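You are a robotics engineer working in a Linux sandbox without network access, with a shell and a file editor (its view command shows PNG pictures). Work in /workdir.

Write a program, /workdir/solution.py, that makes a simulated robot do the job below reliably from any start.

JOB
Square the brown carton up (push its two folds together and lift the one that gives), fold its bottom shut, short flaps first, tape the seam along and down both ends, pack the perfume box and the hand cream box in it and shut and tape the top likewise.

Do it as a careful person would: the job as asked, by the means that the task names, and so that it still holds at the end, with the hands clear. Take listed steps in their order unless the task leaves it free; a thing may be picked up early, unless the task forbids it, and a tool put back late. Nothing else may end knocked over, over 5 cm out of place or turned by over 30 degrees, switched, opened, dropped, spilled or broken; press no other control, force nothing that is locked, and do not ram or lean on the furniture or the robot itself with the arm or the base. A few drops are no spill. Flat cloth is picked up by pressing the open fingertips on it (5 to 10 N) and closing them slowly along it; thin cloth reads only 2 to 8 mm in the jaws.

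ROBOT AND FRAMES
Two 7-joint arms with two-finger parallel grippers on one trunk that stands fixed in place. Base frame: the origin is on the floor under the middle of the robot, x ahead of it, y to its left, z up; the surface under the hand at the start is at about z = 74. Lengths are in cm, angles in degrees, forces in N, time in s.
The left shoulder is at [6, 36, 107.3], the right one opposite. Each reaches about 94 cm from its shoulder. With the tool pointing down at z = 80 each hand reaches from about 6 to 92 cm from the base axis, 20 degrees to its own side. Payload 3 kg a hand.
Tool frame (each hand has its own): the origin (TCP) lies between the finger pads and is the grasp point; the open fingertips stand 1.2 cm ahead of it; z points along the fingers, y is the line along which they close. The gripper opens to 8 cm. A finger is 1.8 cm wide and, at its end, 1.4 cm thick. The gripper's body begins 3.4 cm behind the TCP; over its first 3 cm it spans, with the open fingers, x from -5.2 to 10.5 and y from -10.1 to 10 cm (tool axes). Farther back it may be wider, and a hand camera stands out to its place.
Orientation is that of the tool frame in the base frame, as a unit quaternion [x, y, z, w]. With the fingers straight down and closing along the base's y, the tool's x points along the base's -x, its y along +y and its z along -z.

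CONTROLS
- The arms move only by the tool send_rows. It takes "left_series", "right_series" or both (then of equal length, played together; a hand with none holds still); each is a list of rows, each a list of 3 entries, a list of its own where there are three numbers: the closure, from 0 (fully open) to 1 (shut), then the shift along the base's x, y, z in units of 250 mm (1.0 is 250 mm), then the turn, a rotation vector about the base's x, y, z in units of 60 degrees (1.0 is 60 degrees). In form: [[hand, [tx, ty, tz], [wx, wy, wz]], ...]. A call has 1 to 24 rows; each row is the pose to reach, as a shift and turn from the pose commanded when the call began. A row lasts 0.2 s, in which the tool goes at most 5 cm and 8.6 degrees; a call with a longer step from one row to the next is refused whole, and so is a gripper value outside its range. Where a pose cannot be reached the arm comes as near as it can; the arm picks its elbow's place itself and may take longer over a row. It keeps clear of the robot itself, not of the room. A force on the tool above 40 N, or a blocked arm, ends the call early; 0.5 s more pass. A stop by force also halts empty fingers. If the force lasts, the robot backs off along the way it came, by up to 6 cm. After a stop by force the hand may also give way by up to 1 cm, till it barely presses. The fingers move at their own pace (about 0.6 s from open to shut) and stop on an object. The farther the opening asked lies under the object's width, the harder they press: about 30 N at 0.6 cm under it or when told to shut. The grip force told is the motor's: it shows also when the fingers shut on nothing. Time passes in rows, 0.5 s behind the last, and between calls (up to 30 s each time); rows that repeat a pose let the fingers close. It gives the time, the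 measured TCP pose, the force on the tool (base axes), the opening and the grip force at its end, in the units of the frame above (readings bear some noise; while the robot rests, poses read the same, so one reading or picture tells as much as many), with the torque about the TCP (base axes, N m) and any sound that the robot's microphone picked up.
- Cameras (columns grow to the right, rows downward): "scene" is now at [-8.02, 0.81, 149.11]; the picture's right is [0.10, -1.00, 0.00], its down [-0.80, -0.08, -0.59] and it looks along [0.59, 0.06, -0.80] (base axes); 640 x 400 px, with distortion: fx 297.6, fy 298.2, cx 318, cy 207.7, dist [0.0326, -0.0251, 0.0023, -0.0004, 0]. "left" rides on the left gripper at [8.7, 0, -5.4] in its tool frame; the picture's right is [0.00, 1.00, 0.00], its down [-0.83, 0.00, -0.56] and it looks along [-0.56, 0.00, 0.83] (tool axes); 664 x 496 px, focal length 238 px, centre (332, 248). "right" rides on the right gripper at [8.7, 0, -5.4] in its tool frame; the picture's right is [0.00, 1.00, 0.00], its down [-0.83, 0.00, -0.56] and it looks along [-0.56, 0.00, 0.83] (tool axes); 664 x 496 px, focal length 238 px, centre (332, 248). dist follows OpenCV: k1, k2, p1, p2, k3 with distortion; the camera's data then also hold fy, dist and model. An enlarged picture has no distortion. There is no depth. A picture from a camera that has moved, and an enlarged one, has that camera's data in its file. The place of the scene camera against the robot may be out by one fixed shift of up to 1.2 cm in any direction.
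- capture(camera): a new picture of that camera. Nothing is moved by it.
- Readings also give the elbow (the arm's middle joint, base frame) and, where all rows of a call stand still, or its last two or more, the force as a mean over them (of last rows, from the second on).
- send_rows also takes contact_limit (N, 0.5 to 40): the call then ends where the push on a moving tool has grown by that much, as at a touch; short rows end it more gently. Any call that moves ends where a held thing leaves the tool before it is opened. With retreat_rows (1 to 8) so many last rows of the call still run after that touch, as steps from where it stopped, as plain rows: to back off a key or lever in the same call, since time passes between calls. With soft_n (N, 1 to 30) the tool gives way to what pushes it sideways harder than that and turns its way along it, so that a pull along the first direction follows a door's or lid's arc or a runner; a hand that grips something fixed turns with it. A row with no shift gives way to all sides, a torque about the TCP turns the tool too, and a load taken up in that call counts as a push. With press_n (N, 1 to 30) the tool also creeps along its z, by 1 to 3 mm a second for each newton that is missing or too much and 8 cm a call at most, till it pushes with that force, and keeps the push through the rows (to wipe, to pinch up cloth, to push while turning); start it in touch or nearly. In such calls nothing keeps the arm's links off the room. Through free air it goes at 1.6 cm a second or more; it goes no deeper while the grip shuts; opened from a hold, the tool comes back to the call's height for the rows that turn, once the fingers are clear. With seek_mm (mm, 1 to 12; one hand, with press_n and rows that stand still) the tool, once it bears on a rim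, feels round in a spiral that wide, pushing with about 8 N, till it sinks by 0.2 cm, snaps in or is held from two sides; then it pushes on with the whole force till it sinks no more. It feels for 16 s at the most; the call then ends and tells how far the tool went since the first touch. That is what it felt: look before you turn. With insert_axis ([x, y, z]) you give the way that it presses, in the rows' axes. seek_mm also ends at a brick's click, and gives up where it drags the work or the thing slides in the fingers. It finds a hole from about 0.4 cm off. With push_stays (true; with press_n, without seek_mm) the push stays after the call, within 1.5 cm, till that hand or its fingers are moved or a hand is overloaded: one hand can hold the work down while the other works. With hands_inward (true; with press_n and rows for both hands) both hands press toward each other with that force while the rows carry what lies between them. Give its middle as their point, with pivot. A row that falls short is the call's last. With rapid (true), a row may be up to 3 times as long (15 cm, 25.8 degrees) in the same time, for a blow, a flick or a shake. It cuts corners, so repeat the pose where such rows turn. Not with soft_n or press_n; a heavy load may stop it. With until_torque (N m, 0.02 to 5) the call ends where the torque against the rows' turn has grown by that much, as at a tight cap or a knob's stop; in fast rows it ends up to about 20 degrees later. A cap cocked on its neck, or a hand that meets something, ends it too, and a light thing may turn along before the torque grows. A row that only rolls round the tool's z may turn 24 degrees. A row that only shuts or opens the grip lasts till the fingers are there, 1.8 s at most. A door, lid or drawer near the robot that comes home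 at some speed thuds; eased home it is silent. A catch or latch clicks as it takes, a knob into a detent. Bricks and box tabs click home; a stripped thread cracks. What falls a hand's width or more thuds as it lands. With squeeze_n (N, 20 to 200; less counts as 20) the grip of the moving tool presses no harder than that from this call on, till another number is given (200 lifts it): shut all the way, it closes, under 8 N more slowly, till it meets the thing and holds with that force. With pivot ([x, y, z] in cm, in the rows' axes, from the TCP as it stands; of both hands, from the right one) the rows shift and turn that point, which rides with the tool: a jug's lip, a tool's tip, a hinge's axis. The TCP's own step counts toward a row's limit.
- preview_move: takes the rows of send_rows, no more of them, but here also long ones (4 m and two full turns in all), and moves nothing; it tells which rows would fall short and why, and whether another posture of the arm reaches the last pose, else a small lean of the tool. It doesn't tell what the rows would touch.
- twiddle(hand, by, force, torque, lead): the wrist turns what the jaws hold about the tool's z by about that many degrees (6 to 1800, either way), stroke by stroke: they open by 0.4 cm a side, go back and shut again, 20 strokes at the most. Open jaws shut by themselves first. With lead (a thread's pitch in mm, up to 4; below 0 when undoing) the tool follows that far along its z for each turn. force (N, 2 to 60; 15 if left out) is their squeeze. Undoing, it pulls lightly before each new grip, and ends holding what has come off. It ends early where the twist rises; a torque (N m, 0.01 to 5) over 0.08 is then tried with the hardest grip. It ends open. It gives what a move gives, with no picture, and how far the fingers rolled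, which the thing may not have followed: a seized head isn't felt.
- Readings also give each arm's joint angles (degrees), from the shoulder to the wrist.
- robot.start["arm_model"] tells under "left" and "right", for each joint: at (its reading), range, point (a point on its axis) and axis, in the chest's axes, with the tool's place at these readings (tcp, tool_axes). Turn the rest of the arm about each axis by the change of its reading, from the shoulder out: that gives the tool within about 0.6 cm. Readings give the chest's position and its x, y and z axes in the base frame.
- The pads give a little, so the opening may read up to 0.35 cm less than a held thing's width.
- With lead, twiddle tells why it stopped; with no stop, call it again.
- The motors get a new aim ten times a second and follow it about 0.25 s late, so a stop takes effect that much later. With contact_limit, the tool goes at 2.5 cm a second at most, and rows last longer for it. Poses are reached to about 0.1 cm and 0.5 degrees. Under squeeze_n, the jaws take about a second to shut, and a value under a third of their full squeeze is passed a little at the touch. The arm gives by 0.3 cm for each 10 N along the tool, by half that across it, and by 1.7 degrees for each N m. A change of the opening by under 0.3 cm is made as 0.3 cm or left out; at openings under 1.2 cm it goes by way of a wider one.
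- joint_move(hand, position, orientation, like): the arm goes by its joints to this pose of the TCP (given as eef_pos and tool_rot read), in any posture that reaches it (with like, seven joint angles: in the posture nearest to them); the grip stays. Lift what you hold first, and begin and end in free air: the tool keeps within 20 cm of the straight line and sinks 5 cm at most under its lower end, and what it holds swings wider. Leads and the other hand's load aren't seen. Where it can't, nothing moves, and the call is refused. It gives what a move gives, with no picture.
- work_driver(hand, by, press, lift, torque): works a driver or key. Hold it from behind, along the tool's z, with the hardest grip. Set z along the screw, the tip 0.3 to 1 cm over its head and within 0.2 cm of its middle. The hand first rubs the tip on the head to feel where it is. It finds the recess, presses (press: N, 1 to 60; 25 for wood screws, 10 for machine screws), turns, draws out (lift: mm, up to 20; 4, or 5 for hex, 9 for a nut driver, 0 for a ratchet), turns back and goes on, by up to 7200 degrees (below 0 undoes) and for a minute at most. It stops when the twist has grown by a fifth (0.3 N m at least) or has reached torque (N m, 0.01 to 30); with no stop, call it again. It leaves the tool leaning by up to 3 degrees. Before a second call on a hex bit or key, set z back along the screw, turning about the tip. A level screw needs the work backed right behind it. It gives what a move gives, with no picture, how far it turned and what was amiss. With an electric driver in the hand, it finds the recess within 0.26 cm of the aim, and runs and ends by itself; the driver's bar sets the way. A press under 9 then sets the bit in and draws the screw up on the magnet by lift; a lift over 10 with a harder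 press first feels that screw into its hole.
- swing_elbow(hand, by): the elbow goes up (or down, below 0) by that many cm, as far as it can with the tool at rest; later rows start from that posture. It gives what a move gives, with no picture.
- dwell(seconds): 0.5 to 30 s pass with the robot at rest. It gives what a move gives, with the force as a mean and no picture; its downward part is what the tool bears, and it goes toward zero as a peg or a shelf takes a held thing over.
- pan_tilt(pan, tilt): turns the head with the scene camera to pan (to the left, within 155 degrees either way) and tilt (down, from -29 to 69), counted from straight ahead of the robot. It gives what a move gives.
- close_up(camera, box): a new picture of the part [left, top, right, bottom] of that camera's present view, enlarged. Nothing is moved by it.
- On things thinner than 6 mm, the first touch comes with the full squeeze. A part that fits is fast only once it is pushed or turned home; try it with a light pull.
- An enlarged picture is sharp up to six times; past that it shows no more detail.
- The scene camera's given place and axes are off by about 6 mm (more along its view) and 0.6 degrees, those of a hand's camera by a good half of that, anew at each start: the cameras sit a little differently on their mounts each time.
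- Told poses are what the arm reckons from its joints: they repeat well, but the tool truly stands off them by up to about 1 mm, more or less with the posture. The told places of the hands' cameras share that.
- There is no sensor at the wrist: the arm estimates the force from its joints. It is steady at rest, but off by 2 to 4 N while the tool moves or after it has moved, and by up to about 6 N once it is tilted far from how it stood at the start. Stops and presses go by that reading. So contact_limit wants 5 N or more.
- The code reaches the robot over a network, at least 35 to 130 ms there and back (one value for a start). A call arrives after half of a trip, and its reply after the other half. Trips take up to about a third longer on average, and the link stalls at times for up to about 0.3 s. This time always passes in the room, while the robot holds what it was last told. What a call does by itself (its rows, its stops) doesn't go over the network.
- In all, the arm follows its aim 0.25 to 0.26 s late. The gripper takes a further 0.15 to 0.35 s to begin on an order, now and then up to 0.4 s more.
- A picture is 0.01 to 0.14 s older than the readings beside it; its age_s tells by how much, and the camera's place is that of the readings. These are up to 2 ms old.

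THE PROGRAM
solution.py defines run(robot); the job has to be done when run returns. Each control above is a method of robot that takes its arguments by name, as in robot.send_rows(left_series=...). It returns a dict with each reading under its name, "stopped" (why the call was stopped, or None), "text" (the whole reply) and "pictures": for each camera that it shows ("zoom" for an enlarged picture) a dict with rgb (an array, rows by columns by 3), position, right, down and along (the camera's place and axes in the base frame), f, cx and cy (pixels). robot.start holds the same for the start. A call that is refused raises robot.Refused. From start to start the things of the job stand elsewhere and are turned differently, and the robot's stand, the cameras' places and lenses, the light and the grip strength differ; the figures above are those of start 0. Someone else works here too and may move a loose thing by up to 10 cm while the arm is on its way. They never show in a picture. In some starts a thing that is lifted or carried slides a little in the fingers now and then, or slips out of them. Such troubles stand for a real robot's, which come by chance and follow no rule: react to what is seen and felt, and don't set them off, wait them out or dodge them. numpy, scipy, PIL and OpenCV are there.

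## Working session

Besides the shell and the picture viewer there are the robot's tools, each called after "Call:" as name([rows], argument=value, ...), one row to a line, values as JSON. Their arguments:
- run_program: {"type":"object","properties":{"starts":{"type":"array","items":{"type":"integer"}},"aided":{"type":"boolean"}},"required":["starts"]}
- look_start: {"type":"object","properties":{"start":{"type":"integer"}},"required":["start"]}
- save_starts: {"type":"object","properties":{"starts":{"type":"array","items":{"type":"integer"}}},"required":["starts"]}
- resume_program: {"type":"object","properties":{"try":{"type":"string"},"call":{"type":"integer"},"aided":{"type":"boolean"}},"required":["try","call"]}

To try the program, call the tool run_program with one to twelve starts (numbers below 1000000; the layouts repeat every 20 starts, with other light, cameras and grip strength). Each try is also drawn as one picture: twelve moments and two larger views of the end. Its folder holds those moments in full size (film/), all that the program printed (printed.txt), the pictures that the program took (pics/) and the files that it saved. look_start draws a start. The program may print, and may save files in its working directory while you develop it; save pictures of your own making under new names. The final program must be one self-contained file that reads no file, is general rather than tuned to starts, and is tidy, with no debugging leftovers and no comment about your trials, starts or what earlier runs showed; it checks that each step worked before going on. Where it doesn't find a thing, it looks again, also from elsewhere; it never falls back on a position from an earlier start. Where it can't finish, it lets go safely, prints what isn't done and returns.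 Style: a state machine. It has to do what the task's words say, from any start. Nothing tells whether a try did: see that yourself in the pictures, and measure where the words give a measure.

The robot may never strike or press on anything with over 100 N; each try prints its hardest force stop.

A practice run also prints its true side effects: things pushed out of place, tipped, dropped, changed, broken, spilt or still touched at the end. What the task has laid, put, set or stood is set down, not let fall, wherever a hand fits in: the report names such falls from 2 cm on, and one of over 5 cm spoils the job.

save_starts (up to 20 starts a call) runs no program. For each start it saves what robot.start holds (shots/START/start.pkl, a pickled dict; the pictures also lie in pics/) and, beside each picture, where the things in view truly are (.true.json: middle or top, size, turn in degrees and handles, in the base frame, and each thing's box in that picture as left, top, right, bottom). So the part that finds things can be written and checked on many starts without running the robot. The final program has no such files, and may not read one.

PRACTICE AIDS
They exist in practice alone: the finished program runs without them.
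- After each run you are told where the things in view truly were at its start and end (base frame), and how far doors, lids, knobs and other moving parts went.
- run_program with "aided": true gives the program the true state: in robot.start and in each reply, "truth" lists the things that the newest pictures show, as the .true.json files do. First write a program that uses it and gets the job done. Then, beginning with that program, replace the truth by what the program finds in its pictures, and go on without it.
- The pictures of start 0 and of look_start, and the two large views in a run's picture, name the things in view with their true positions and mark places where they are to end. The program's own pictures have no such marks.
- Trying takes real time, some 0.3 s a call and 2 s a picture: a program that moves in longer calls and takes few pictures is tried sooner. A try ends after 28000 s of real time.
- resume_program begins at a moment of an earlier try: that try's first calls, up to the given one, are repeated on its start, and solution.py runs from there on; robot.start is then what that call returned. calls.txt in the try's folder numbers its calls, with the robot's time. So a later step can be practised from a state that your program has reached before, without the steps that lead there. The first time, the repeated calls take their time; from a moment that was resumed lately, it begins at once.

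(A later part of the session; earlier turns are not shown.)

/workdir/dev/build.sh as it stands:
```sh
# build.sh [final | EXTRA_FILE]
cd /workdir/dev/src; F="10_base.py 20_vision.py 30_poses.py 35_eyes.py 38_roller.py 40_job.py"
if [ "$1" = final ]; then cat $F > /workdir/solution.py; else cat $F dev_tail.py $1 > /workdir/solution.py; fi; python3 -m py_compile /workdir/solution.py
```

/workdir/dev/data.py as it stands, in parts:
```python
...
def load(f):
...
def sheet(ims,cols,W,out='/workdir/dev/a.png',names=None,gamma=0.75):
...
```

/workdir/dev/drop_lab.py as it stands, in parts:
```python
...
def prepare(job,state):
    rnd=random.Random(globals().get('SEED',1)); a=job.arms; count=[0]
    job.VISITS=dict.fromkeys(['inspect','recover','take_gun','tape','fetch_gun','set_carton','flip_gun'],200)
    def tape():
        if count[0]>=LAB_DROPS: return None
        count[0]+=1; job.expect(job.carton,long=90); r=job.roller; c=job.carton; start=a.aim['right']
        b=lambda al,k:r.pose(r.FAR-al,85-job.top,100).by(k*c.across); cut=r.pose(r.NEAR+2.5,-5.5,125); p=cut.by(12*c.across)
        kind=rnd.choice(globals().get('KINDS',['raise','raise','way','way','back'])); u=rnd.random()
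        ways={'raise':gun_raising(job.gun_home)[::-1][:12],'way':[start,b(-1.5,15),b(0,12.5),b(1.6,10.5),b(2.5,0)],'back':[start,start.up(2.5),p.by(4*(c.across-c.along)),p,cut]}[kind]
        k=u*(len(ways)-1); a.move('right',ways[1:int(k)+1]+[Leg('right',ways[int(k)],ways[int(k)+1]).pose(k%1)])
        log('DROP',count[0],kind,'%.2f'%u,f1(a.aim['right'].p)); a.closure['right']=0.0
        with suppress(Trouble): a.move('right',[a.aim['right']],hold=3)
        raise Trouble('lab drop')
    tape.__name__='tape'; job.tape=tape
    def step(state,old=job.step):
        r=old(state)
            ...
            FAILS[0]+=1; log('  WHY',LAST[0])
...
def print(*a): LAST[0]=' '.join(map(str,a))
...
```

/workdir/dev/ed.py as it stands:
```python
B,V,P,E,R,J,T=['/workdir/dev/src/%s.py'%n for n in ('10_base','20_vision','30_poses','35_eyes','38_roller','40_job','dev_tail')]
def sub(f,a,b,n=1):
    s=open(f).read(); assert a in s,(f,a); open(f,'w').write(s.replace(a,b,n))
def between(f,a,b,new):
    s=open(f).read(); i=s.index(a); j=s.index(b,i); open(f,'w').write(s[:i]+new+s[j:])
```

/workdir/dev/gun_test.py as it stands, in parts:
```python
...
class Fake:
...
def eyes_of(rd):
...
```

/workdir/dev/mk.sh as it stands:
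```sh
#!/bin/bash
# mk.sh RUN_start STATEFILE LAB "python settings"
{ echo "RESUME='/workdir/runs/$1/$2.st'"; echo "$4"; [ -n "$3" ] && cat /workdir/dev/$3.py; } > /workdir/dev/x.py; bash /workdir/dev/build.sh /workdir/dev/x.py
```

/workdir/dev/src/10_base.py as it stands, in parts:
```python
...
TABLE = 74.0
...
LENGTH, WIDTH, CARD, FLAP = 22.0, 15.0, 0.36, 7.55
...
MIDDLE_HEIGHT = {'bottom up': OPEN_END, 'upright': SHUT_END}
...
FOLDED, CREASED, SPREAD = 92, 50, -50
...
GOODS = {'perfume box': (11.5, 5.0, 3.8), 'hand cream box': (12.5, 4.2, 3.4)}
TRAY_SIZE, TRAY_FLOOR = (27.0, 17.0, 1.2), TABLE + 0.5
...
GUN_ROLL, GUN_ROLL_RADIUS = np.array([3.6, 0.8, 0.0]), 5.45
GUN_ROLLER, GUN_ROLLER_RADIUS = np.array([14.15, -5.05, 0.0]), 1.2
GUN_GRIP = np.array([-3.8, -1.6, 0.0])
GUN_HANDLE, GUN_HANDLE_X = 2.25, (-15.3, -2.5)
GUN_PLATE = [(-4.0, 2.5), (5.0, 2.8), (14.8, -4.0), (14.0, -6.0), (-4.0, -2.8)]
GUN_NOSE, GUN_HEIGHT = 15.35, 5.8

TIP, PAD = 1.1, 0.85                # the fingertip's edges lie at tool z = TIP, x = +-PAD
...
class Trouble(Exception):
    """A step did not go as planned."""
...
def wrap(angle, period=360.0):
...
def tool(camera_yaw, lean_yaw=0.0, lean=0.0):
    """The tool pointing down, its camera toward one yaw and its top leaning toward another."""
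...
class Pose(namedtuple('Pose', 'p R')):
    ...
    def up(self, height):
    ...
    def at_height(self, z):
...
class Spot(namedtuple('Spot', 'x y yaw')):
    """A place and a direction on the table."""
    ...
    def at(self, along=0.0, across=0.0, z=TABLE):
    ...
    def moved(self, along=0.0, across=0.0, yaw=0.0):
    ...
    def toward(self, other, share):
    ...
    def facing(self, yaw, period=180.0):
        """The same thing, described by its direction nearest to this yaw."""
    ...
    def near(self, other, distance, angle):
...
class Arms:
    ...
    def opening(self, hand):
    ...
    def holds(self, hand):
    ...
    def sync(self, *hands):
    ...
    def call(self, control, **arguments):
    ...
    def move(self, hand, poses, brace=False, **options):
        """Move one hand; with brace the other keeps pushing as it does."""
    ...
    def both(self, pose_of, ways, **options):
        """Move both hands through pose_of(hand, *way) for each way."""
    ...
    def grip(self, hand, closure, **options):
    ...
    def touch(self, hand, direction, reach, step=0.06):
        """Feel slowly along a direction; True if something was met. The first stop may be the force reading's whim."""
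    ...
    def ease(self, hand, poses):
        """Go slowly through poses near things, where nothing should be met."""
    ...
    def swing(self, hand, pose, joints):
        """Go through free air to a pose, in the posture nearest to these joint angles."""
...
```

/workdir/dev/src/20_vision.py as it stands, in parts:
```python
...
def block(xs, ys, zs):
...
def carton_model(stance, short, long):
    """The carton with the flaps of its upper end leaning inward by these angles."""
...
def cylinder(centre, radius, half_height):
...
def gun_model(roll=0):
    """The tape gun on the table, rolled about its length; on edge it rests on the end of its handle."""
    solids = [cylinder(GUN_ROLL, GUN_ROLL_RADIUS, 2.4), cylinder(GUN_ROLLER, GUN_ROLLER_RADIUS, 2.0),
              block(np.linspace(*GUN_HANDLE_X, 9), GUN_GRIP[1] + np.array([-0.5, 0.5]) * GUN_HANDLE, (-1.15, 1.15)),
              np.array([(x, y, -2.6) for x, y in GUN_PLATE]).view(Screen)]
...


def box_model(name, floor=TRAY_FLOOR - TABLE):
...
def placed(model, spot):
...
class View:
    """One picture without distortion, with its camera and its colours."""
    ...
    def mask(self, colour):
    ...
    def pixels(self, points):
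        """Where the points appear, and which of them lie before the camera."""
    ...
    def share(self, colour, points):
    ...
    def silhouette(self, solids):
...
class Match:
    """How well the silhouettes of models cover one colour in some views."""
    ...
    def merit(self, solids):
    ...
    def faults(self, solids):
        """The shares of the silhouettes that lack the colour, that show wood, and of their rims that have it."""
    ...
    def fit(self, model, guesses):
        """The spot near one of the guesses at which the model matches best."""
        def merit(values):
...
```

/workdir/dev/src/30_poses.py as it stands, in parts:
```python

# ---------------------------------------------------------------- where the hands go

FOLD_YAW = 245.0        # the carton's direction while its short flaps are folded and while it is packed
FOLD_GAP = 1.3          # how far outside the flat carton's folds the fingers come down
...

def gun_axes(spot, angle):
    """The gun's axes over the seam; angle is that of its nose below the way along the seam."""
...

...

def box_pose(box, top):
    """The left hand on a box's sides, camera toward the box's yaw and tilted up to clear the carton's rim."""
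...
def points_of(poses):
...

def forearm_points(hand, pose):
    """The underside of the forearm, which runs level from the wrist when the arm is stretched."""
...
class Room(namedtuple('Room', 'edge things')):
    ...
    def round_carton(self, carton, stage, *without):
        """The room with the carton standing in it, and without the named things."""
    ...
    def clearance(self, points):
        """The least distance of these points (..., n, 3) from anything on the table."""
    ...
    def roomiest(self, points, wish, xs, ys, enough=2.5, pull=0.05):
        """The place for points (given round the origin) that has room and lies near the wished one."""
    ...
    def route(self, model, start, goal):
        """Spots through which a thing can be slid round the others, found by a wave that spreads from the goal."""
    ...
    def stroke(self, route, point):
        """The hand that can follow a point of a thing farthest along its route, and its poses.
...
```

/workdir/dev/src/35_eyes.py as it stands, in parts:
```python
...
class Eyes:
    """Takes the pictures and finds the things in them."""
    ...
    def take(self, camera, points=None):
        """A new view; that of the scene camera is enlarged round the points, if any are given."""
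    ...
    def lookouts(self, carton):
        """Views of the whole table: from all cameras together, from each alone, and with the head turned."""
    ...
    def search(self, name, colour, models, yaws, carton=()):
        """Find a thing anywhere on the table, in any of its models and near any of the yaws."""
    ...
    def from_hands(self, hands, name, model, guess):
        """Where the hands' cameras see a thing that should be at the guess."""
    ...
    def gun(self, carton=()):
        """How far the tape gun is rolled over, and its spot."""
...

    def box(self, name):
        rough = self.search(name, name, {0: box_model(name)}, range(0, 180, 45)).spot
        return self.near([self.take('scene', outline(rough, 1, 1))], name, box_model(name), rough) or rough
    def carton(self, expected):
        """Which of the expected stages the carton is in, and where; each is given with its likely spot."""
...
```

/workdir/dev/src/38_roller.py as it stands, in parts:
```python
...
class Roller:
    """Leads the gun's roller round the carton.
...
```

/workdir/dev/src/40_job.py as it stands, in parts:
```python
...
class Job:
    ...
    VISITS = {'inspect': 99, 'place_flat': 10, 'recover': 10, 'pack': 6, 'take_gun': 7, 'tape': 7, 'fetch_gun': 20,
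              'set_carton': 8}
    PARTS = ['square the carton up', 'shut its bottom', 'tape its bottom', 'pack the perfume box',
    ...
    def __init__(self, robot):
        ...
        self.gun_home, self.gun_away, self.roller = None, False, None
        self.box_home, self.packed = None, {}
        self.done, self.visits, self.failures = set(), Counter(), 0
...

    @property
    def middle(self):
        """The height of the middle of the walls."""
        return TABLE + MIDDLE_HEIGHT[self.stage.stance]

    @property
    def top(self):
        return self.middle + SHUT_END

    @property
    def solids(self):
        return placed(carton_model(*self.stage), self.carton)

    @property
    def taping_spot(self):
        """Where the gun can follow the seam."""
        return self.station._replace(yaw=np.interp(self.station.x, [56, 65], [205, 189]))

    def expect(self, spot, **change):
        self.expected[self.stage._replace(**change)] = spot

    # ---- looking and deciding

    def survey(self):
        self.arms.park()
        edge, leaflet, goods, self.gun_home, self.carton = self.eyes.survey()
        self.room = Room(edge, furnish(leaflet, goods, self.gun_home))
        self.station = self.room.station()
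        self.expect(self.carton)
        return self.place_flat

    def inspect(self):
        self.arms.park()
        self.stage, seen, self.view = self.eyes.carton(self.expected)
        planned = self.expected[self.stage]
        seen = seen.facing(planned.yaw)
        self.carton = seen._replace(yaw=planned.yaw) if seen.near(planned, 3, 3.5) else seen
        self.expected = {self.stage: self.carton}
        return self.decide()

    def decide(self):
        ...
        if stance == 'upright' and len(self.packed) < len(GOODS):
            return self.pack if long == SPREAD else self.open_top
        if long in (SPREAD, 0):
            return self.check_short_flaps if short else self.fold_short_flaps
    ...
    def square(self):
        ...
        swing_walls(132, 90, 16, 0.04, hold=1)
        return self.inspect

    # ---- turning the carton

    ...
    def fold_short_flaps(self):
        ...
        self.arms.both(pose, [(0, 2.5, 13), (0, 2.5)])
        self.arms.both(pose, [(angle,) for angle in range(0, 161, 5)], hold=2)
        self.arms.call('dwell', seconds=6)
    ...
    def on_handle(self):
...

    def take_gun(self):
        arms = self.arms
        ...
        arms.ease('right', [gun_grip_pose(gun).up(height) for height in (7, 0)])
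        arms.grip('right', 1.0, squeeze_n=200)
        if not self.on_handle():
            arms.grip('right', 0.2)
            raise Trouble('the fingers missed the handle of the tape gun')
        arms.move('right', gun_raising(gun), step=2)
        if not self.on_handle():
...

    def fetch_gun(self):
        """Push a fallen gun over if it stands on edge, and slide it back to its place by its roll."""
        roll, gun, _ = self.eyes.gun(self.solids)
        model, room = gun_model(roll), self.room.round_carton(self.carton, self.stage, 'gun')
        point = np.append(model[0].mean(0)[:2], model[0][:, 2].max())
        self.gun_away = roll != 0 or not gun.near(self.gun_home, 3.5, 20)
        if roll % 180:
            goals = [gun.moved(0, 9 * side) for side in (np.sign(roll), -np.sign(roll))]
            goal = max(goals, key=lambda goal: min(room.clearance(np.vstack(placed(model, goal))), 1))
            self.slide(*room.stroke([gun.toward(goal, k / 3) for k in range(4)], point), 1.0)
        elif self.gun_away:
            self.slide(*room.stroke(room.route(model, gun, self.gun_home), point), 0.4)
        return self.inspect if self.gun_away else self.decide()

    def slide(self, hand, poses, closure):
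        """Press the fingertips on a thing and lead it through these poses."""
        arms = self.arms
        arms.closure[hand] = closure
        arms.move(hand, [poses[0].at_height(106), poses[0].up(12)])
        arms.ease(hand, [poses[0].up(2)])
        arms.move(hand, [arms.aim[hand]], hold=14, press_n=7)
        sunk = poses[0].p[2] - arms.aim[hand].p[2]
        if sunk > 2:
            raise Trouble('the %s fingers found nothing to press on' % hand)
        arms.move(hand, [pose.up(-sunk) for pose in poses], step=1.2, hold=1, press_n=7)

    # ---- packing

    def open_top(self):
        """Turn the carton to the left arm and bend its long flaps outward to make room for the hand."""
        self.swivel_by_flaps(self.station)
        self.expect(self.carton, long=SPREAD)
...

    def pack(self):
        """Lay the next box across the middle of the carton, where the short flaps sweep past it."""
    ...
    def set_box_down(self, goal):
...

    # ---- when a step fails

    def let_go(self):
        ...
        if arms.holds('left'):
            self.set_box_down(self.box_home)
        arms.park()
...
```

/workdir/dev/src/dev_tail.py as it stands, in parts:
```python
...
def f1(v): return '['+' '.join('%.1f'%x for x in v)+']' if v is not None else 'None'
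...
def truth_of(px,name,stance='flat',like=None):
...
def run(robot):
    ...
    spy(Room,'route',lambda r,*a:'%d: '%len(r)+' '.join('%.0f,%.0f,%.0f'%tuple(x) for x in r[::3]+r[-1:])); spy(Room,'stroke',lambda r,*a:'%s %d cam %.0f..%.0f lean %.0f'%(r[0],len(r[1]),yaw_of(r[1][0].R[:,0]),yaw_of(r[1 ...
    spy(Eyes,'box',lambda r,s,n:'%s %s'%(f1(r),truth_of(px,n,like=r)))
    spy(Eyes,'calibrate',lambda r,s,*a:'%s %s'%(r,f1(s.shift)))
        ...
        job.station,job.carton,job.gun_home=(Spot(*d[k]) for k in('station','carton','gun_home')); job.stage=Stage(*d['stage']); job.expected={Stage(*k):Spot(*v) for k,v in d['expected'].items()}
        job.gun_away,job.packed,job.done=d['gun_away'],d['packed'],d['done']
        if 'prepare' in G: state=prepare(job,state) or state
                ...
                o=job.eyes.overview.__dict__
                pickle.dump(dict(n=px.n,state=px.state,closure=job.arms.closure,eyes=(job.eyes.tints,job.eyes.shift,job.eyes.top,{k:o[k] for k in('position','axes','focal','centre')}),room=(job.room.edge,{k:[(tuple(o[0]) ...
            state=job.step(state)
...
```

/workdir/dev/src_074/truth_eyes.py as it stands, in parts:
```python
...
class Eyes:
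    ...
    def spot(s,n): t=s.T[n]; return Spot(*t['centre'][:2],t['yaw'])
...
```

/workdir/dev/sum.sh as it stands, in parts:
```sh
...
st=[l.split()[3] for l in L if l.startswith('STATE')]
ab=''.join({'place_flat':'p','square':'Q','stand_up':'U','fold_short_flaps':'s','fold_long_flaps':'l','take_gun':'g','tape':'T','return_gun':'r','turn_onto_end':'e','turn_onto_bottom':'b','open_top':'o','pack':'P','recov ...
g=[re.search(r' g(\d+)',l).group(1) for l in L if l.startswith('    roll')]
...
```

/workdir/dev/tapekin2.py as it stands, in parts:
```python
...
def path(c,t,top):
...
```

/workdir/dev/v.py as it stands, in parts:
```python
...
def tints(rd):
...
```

View /workdir/dev/a.png

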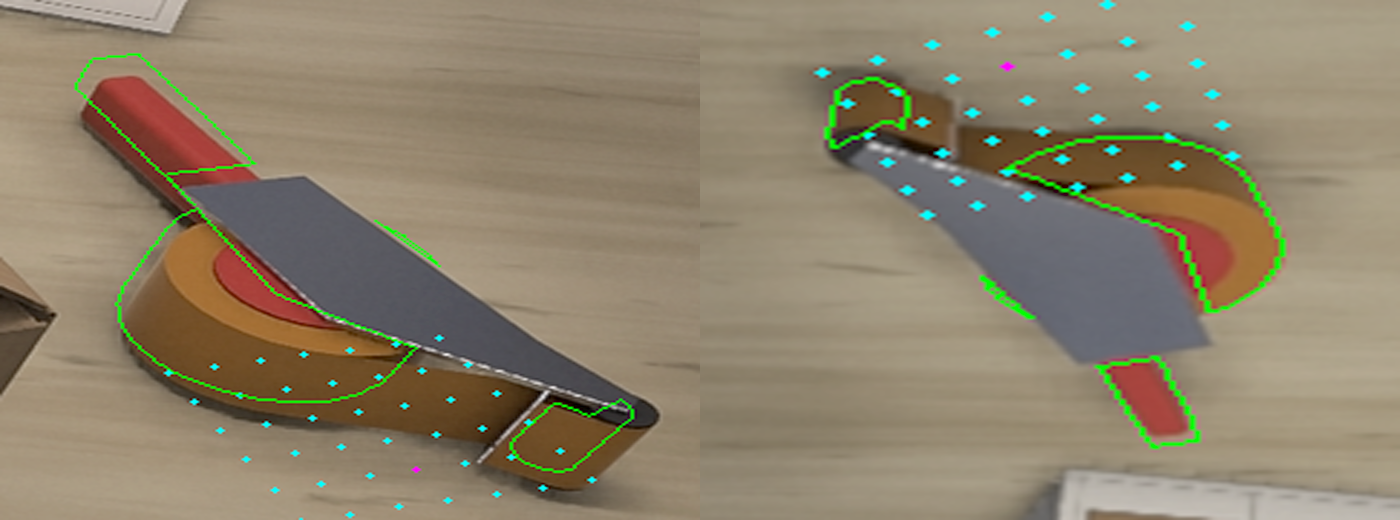

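```bash
cd /workdir; cat > /tmp/e.py <<'E'
exec(open('/workdir/dev/ed.py').read())
sub(V,'''    solids = [cylinder(GUN_ROLL, GUN_ROLL_RADIUS, 2.4), cylinder(GUN_ROLLER, GUN_ROLLER_RADIUS, 2.0),
''','''    solids = [cylinder(GUN_ROLL, GUN_ROLL_RADIUS, 2.4), cylinder(GUN_ROLLER, GUN_ROLLER_RADIUS, 2.2),
              *(np.array([(x, y, z) for x, y in strip for z in (-2.4, 2.4)]) for strip in GUN_TAPE),
''')
sub(B,"GUN_NOSE, GUN_HEIGHT","GUN_TAPE = [[(8.2, 3.7), (13.2, -4.3)], [(15.0, -4.2), (13.0, -2.4)]]\nGUN_NOSE, GUN_HEIGHT")
E
python3 /tmp/e.py; cat > dev/gun_all.py <<'E'
exec(open('/workdir/dev/show3.py').read().split("if sys.argv[0].endswith('show3")[0])
from multiprocessing import Pool
import re
def job(a):
    rd,f=a; n=int(os.path.basename(f).split('_')[0]); G=lambda k,c:glob.glob(rd+'/%03d_*_%s.pkl'%(k,c))
    if not(G(n-1,'zoom') and G(n+1,'right')): return
    e,_=eyes_of(rd if glob.glob(rd+'/*survey*') else '/workdir/runs/074_start'+rd.split('start')[1]); D=dict(scene=load(G(n-1,'zoom')[0]),left=load(f),right=load(G(n+1,'right')[0]))
    T={}; [T.update(d['truth']) for d in D.values()]; t=T.get('red tape gun')
    st=[s for s in glob.glob(rd+'/S%d_*.st'%(n-2))]; 
    if not t or not st: return
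    d=pickle.load(open(st[0],'rb')); e.tints,e.shift,e.top=d['eyes'][:3]
    e.take=lambda c,points=None:View(D[c]['pic'],e.tints[c],e.shift if c=='scene' else 0); e.robot.pan_tilt=lambda **k:0
    try: s=e.gun(placed(carton_model(*d['stage']),Spot(*d['carton'])))
    except Trouble: return '%s %d NONE %s'%(rd[-11:],n,t['centre'])
    err=np.linalg.norm(s.spot.at()[:2]-t['centre'][:2]); dy=wrap(s.spot.yaw-t['yaw'])
    if s.kind or t['tilt']>3 or err>.9 or abs(dy)>3: return '%s %d roll %d tilt %s z %.1f err %.1f %.0f'%(rd[-11:],n,s.kind,t['tilt'],t['centre'][2],err,dy)
    return 'ok'
A=[(rd,f) for rd in sorted(glob.glob('/workdir/runs/07[679]_start*')+glob.glob('/workdir/runs/08*_start*')) for f in sorted(glob.glob(rd+'/*fetch_gun_left.pkl')) if len(sys.argv)<2 or sys.argv[1] in rd]
with Pool(4) as p: R=[r for r in p.map(job,A) if r]
print('ok',R.count('ok')); print('\n'.join(r for r in R if r!='ok'))
E
nproc; time python3 dev/gun_all.py
```

```text
2
ok 17
/080_start4 258 roll -90 tilt 90 z 78.9 err 0.1 1
/080_start4 270 roll -90 tilt 90 z 78.9 err 0.1 1
/080_start4 326 roll 180 tilt 176 z 76.7 err 0.4 0
/080_start4 341 roll 180 tilt 176 z 76.7 err 0.3 0
/080_start4 356 roll 180 tilt 176 z 76.7 err 0.3 0
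081_start19 102 roll -90 tilt 90 z 78.9 err 0.5 2
081_start19 113 roll -90 tilt 90 z 78.9 err 0.6 2
real	1m49.277s
user	3m29.730s
sys	0m0.899s
```

```bash
cd /workdir; cat > /tmp/e.py <<'E'
exec(open('/workdir/dev/ed.py').read())
sub(P,"def gun_axes(",'''def gun_flipping(gun):
    """Poses that hang a face-down gun from its handle's end, swing it past the vertical and lay it down face up."""
    end = GUN_HANDLE_X[0] + 1.7
    length = GUN_NOSE - end

    def pose(along, height, lean):
        return Pose(gun.at(end + along, -GUN_GRIP[1], TABLE + height), tool(gun.yaw, gun.yaw, lean))
    sinking = [pose((length + 2) * run, length * rise + 3.2 * run, 45 * rise ** 2)
               for run, rise, _ in map(heading, np.linspace(72, 0, 13))]
    return [pose(0, 2.7, 0), pose(9, length + 2.5, -15), pose(9, length + 2.5, 45)] + sinking


def gun_axes(''')
between(P,"def box_pose(","\n\n# -------",'''def box_pose(name, box, floor=TRAY_FLOOR - TABLE):
    """The left hand on a box's sides, camera toward the box's yaw and tilted up to clear the carton's rim."""
    return Pose(box.at(0.6, 0, TABLE + floor + GOODS[name][2] - 0.8), tool(box.yaw, box.yaw + 180, 18))
''')
sub(P,"def forearm_points(",'''def gripping_points(name, box):
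    """What the open hand takes up round a box."""
    pose = box_pose(name, box)
    return np.vstack([points_of([pose]), block((-PAD, PAD), (-5.2, 5.2), [TIP]) @ pose.R.T + pose.p])


def forearm_points(''')
sub(E,'''    def box(self, name):
        rough = self.search(name, name, {0: box_model(name)}, range(0, 180, 45)).spot''','''    def box(self, name, carton=()):
        rough = self.search(name, name, {0: box_model(name)}, range(0, 180, 45), carton).spot''')
sub(T,"lambda r,s,n:'%s %s'%(f1(r),truth_of(px,n,like=r)))","lambda r,s,n,*a:'%s %s'%(f1(r),truth_of(px,n,like=r)))")
sub(T,"job.gun_away,job.packed,job.done=d['gun_away'],d['packed'],d['done']","job.gun_away,job.packed,job.done=d['gun_away'],list(d['packed']),d['done']; job.box_is,job.askew=d.get('box',('outside',False)); job.roller=Roller(job.arms,job.carton,job.top) if job.stage.stance in MIDDLE_HEIGHT else None")
sub(T,"packed=job.packed,","packed=job.packed,box=(job.box_is,job.askew),")
sub(J,"self.box_home, self.packed = None, {}","self.packed, self.box_is, self.box_home, self.askew = [], 'outside', None, False")
sub(J,"""            return self.pack if long == SPREAD else self.open_top
""","""            if long != SPREAD:
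                return self.open_top
            return self.pack if self.box_is == 'outside' else self.check_box
""")
between(J,"    def fetch_gun(self):","    def slide(self",'''    def fetch_gun(self):
        """Push a fallen gun over if it stands on edge, else slide it by its roll to its place or to be flipped."""
        roll, gun, _ = self.eyes.gun(self.solids)
        model, room = gun_model(roll), self.room.round_carton(self.carton, self.stage, 'gun')
        point = np.append(model[0].mean(0)[:2], model[0][:, 2].max())
        goal = Spot(self.gun_home.x - 4, -55, -90) if roll else self.gun_home
        self.gun_away = True
        if roll % 180:
            goals = [gun.moved(0, 9 * side) for side in (np.sign(roll), -np.sign(roll))]
            goal = max(goals, key=lambda goal: min(room.clearance(np.vstack(placed(model, goal))), 1))
            self.slide(*room.stroke([gun.toward(goal, k / 3) for k in range(4)], point), 1.0)
        elif not gun.near(goal, 3.5, 20):
            self.slide(*room.stroke(room.route(model, gun, goal), point), 0.4)
        elif roll:
            return self.flip_gun(gun)
        else:
            self.gun_away = False
            return self.decide()
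        return self.inspect

    def flip_gun(self, gun):
        arms, (grip, *way) = self.arms, gun_flipping(gun)
        arms.closure['right'] = 0.2
        arms.move('right', [grip.up(28), grip.up(9)])
        arms.ease('right', [grip])
        self.grip_handle(20)
        with suppress(Trouble):
            arms.move('right', way, step=1.5, hold=1)
        return self.put_down

''')
sub(J,'''        arms.grip('right', 1.0, squeeze_n=200)
        if not self.on_handle():
            arms.grip('right', 0.2)
            raise Trouble('the fingers missed the handle of the tape gun')
''','''        self.grip_handle(200)
''')
sub(J,"    def take_gun(self):",'''    def grip_handle(self, squeeze):
        self.arms.grip('right', 1.0, squeeze_n=squeeze)
        if not self.on_handle():
            self.arms.grip('right', 0.2)
            raise Trouble('the fingers missed the handle of the tape gun')

    def take_gun(self):''')
between(J,"    def pack(self):","    # ---- when a step fails",'''    @property
    def next_box(self):
        """The next box to pack, its spot across the middle of the carton, and the height of what it will lie on."""
        floor = CARD + sum(GOODS[name][2] for name in self.packed)
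        return list(GOODS)[len(self.packed)], self.carton.moved(yaw=-270), floor

    def pack(self):
        """Lay the next box across the middle of the carton, where the short flaps sweep past it."""
        arms, name = self.arms, self.next_box[0]
        box = self.eyes.box(name, self.solids).facing(75)
        room = self.room.round_carton(self.carton, self.stage, name, *self.packed)
        if room.clearance(box.at()[None]) > 0 > room.clearance(gripping_points(name, box)):
            return self.clear_box(room, name, box)
        arms.swing('left', box_pose(name, box).at_height(101), [8.0, 12.0, 8.0, 115.0, -5.0, 55.0, box.yaw - 165])
        arms.move('left', [box_pose(name, box).up(9)])
        self.box_home = box_pose(name, self.eyes.from_hands(['left'], name, box_model(name), box))
        self.lift_box(name, self.box_home)
        self.carry_box(box_pose(*self.next_box))
        return self.check_box

    def clear_box(self, room, name, box):
        """Slide a box that has fallen beside the tray to where the hand can grip it."""
        around = np.arange(-18, 19, 3)
        xs = [x for x in box.x + around if room.edge + 11 < x < 75]
        goal = room.roomiest(gripping_points(name, Spot(0, 0, box.yaw)), box, xs, box.y + around, 4)
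        model = box_model(name, 0)
        self.slide(*room.stroke(room.route(model, box, Spot(*goal, box.yaw)), GOODS[name] * Z), 1.0)
        return self.inspect

    def lift_box(self, name, pose):
        arms, (_, width, height) = self.arms, GOODS[name]
        opened = arms.closure['left'] = 1 - (width + 2.4) / 8
        arms.ease('left', [pose.up(6), pose])
        arms.grip('left', 1.0, squeeze_n=20)
        if not height - 0.5 < arms.opening('left') < width + 0.5:
            arms.grip('left', opened)
            raise Trouble('the fingers missed the ' + name)
        self.box_is = 'lifted'
        arms.move('left', [pose.up(2.4)], step=1)

    def carry_box(self, goal):
        arms = self.arms
        arms.move('left', [arms.aim['left'].at_height(99), goal.at_height(99)])
        arms.sync()
        arms.move('left', [goal.at_height(96), goal.up(2.4)], step=1.5)
        self.release_box(goal)

    def release_box(self, goal):
        arms = self.arms
        arms.touch('left', -Z, arms.aim['left'].p[2] - TABLE - 2, step=0.12)
        if arms.holds('left'):
            self.box_is = 'set down'
        arms.grip('left', 1 - (arms.opening('left') + 2.4) / 8)
        arms.move('left', [goal.at_height(97)], step=2)

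    def check_box(self):
        """Look into the carton. A box that has fallen in is set down anew if the hand fits round it."""
        name, place, floor = self.next_box
        goal, model = box_pose(name, place, floor), box_model(name, floor)
        self.arms.move('left', [goal.at_height(97)])
        view = self.eyes.take('left')
        inside = placed([block(np.arange(-10, 11), np.arange(-6, 7), [3.5])], self.carton)[0]
        if view.share(name, inside) < 0.03:
            self.box_is = 'outside'
            return self.inspect
        box = self.eyes.near([view], name, model, place)
        if not (box and box.near(place, 2, 15)):
            self.askew = True
        elif self.box_is == 'lifted':
            self.box_is = 'fallen in'
            self.lift_box(name, goal)
            self.release_box(goal)
            return self.check_box
        self.packed, self.box_is = self.packed + [name], 'outside'
        self.done.add('pack the ' + name)
        return self.inspect

''')
sub(J,"            self.set_box_down(self.box_home)","            self.carry_box(self.box_home)")
between(J,"        self.arms.both(pose, [(angle,) for angle in range(0, 161, 5)]","        return self.inspect\n\n    def fold_long_flaps",'''        if self.askew:      # a box may lie in the flaps' way: fold less far, and for longer
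            self.arms.both(pose, [(angle,) for angle in range(0, 141, 5)], hold=2, contact_limit=15)
        else:
            self.arms.both(pose, [(angle,) for angle in range(0, 161, 5)], hold=2)
        self.arms.call('dwell', seconds=30 if self.askew else 6)
        self.arms.both(pose, [(angle,) for angle in range(120 if self.askew else 160, 55, -10)] + [(60, 1, 4.5)])
''')
sub(J,"'set_carton': 8}","'set_carton': 8, 'check_box': 10}")
E
python3 /tmp/e.py && sed -i "s/'flip_gun':'V'/'put_down':'V'/; s/'fetch_box':'B'/'check_box':'k'/" dev/sum.sh && sed -i "s/'flip_gun'\]/'put_down']/" dev/drop_lab.py; bash dev/mk.sh 080_start4 S335_inspect drop_lab "LAB_DROPS=0; MAXFAIL=2"; tail -3 runs/080_start4/calls.txt
```

```text
359 772.4 s send_rows
360 777.1 s send_rows
361 780.7 s send_rows
```

Call:
resume_program(try="080_start4", call=335, aided=true)

```text
start 4: the program ran to its end; ended at 840 s after 53 calls; force stops 0; side effects: none; picture: runs/082_start4/film.png
truly, at the start (base frame, cm): brown carton middle [58.4, -10.5, 74.2], turned 43.0 degrees; perfume box middle [55.7, 18.7, 76.4], turned -45.0 degrees; brown carton inside top [61.3, -13.6, 81.8], turned 43.0 degrees; hand cream box middle [63.8, 27.5, 76.2], turned -40.0 degrees; brown carton left bottom flap middle [61.4, -18.9, 74.8], turned to 0.0 degrees (shut 90.0, open 0.0); brown carton left wall middle [55.8, -12.9, 74.8], turned to 2.0 degrees (shut 90.0, open 0.0); brown carton front bottom flap middle [64.3, -16.8, 74.2], turned to 0.0 degrees (shut 90.0, open 0.0); wooden tray middle [59.8, 23.1, 74.6], turned 47.0 degrees; red tape gun middle [60.7, -45.3, 76.9], turned -4.0 degrees; brown carton left top flap middle [50.2, -6.8, 74.8], turned to 0.0 degrees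 (shut 90.0, open 0.0); brown carton front top flap middle [52.5, -4.2, 74.2], turned to 0.0 degrees (shut 90.0, open 0.0); brown carton back top flap middle [63.5, 6.0, 75.1], turned to 0.0 degrees (shut 90.0, open 0.0); brown carton back bottom flap middle [75.3, -6.7, 75.1], turned to 0.0 degrees (shut 90.0, open 0.0); brown carton back wall middle [69.4, -0.3, 75.1], turned to 178.0 degrees (shut 90.0, open 0.0)
truly, at the end (base frame, cm): brown carton middle [51.3, -3.3, 86.4], turned -156.0 degrees; perfume box middle [55.7, 18.7, 76.4], turned -45.0 degrees; brown carton inside top [54.5, -10.3, 90.6], turned -156.0 degrees; hand cream box middle [63.8, 27.5, 76.2], turned -40.0 degrees; red tape gun middle [55.8, -54.5, 76.7], turned -77.0 degrees; brown carton front bottom flap middle [52.5, -5.9, 93.7], turned to 49.7 degrees (shut 90.0, open 0.0); wooden tray middle [59.8, 23.1, 74.6], turned 47.0 degrees; brown carton back wall middle [57.0, -17.6, 86.4], turned to 92.6 degrees (shut 90.0, open 0.0); brown carton back top flap middle [57.0, -17.5, 77.8], turned to 1.1 degrees (shut 90.0, open 0.0); brown carton left bottom flap middle [60.9, -7.3, 90.6], turned to 92.7 degrees (shut 90.0, open 0.0); brown carton right wall middle [44.0, -15.0, 86.4], turned to 87.4 degrees (shut 90.0, open 0.0); brown carton back bottom flap middle [55.9, -14.9, 93.7], turned to 49.0 degrees (shut 90.0, open 0.0); brown carton right top flap middle [44.0, -15.0, 78.2], turned to -0.0 degrees (shut 90.0, open 0.0); brown carton front top flap middle [51.3, -3.3, 77.8], turned to 0.4 degrees (shut 90.0, open 0.0); brown carton right bottom flap middle [47.5, -13.6, 90.6], turned to 93.4 degrees (shut 90.0, open 0.0); brown carton left wall middle [64.4, -5.9, 86.4], turned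 to 87.4 degrees (shut 90.0, open 0.0)
truly, parts that move: brown carton left bottom flap turns from 90 (shut) to 0 (open) degrees: 0 at the start, 0 to 92.9 on the way, 92.7 at the end; brown carton left wall turns from 90 (shut) to 0 (open) degrees: 2 at the start, 2 to 88.5 on the way, 87.4 at the end; brown carton front bottom flap turns from 90 (shut) to 0 (open) degrees: 0 at the start, 0 to 52.6 on the way, 49.7 at the end; brown carton left top flap turns from 90 (shut) to 0 (open) degrees: 0 at the start, 0 to 1.5 on the way, 1.4 at the end; brown carton front top flap turns from 90 (shut) to 0 (open) degrees: 0 at the start, 0 to 0.4 on the way, 0.4 at the end; brown carton back top flap turns from 90 (shut) to 0 (open) degrees: 0 at the start, 0 to 1.1 on the way, 1.1 at the end; brown carton back bottom flap turns from 90 (shut) to 0 (open) degrees: 0 at the start, 0 to 50.2 on the way, 49 at the end; brown carton back wall turns from 90 (shut) to 0 (open) degrees: 178 at the start, 91.5 to 178 on the way, 92.6 at the end
```

```bash
cd /workdir; grep -v "^time\|^left_\|^right_\|^    carton" runs/082_start4/log.txt | cut -c1-230 | head -50
```

```text
STATE #335 t=726 inspect elbows 0 0
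STATE #339 t=729 fetch_gun elbows 31 -32
    gun 180 [65.9 -36.7 201.2] TRUE [65.6, -36.6, 76.7] yaw -159.0 tilt 176 h [[74.9, -34.9, 76.1]] (9.0s)
    route 7: 66,-37,201 57,-46,240 57,-55,270 57,-55,270 (1.1s)
    stroke right 7 cam -130..-61 lean -0 (0.7s)
STATE #347 t=757 inspect elbows 31 -49
STATE #351 t=763 fetch_gun elbows 32 -37
    MARGIN #354 True 0.45 0.13 0.12 slack 1.0
    gun 135 [54.1 -53.0 277.0] TRUE [55.8, -54.5, 76.7] yaw -77.0 tilt 176 h [[55.3, -45.1, 76.1]] (9.1s)
    stroke right 4 cam -130..-130 lean -0 (0.5s)
  WHY fetch_gun: the right fingers found nothing to press on
   TROUBLE l [45.0 26.0 110.0] e[0.0 0.0 0.0] F[2.2 0.5 2.3] w7.99 g0 J[-8,-35,21,148,12,55,5] | r [54.0 -56.6 83.8] e[0.0 0.0 0.0] F[0.6 0.6 -1.6] w0.00 g16 J[-18,19,-5,133,3,28,-75]
STATE #358 t=784 recover elbows 32 -42
STATE #362 t=790 inspect elbows 32 -41
STATE #366 t=792 fetch_gun elbows 32 -32
    MARGIN #369 True 0.45 0.13 0.12 slack 1.0
    gun 135 [54.1 -53.0 277.0] TRUE [55.8, -54.5, 76.7] yaw -77.0 tilt 176 h [[55.3, -45.1, 76.1]] (8.2s)
    stroke right 4 cam -130..-130 lean -0 (0.5s)
  WHY fetch_gun: the right fingers found nothing to press on
   TROUBLE l [45.0 26.0 110.0] e[0.0 0.0 0.0] F[0.1 0.2 1.1] w7.99 g0 J[-7,-35,21,148,12,55,5] | r [54.0 -56.6 83.6] e[0.0 0.0 0.0] F[0.5 0.0 -1.0] w0.00 g16 J[-16,19,-6,133,4,28,-76]
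STATE #373 t=812 recover elbows 32 -42
STATE #377 t=818 inspect elbows 31 -41
STATE #381 t=821 fetch_gun elbows 31 -32
    MARGIN #384 True 0.45 0.13 0.13 slack 1.0
    gun 135 [54.1 -53.0 276.8] TRUE [55.8, -54.5, 76.7] yaw -77.0 tilt 176 h [[55.3, -45.1, 76.1]] (7.2s)
    stroke right 4 cam -130..-130 lean -0 (0.4s)
  WHY fetch_gun: the right fingers found nothing to press on
```

```bash
cd /workdir; cat > dev/gun_one.py <<'E'
exec(open('/workdir/dev/show3.py').read().split("if sys.argv[0].endswith('show3")[0])
rd='/workdir/runs/'+sys.argv[1]; n=int(sys.argv[2]); G=lambda k,c:load(glob.glob(rd+'/%03d_*_%s.pkl'%(k,c))[0])
D=dict(scene=G(n+1,'zoom'),left=G(n+2,'left'),right=G(n+3,'right')); d=pickle.load(open(glob.glob(rd+'/S%d_*.st'%n)[0],'rb')); e=Eyes(Fake()); e.tints,e.shift,e.top=d['eyes'][:3]
e.take=lambda c,points=None:View(D[c]['pic'],e.tints[c],e.shift if c=='scene' else 0)
T={}; [T.update(x['truth']) for x in D.values()]; t=T['red tape gun']; g=Spot(*t['centre'][:2],t['yaw'])
views=next(e.lookouts(placed(carton_model(*d['stage']),Spot(*d['carton'])))); m=Match(views,'gun'); ims=[]; fits=[]
for roll in map(int,sys.argv[3:]):
    s=m.fit(gun_model(roll),[g,g.moved(-1,-2,-6)]); S=placed(gun_model(roll),s); fits.append(S); print(roll,np.round(s,1),[int(Match([v],'gun').merit(S)) for v in views],np.round(m.faults(S),2))
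for v,x in zip(views,D.values()):
    px=v.pixels(np.vstack(fits[0]))[0]; a,b=np.int32(px.min(0)-25).clip(0),np.int32(px.max(0)+25)
    k=np.zeros_like(x['pic']['rgb']); k[v.mask('gun')]=(255,160,0); k[v.mask('wood')]=(90,90,90); k[v.hidden]=(0,0,160)
    for im in(x['pic']['rgb'].copy(),k):
        im=im[a[1]:b[1],a[0]:b[0]]
        if im.size==0: continue
        im=cv2.resize(im,(400,300),interpolation=cv2.INTER_CUBIC)
        for S,c in zip(fits,[(0,255,0),(255,0,255),(0,255,255)]): cv2.drawContours(im,cv2.findContours(cv2.resize(v.silhouette(S)[a[1]:b[1],a[0]:b[0]],(400,300)),1,1)[0],-1,c,1)
        ims.append(im)
sheet(ims,len(ims) if len(ims)<5 else 3,400)
E
python3 dev/gun_one.py 082_start4 351 180 135
```

```text
180 [ 56.  -54.6 -74.5] [672, 0, 2667] [0.17 0.03 0.03]
135 [ 54.3 -53.  -82. ] [259, 0, 1339] [0.46 0.12 0.12]
```

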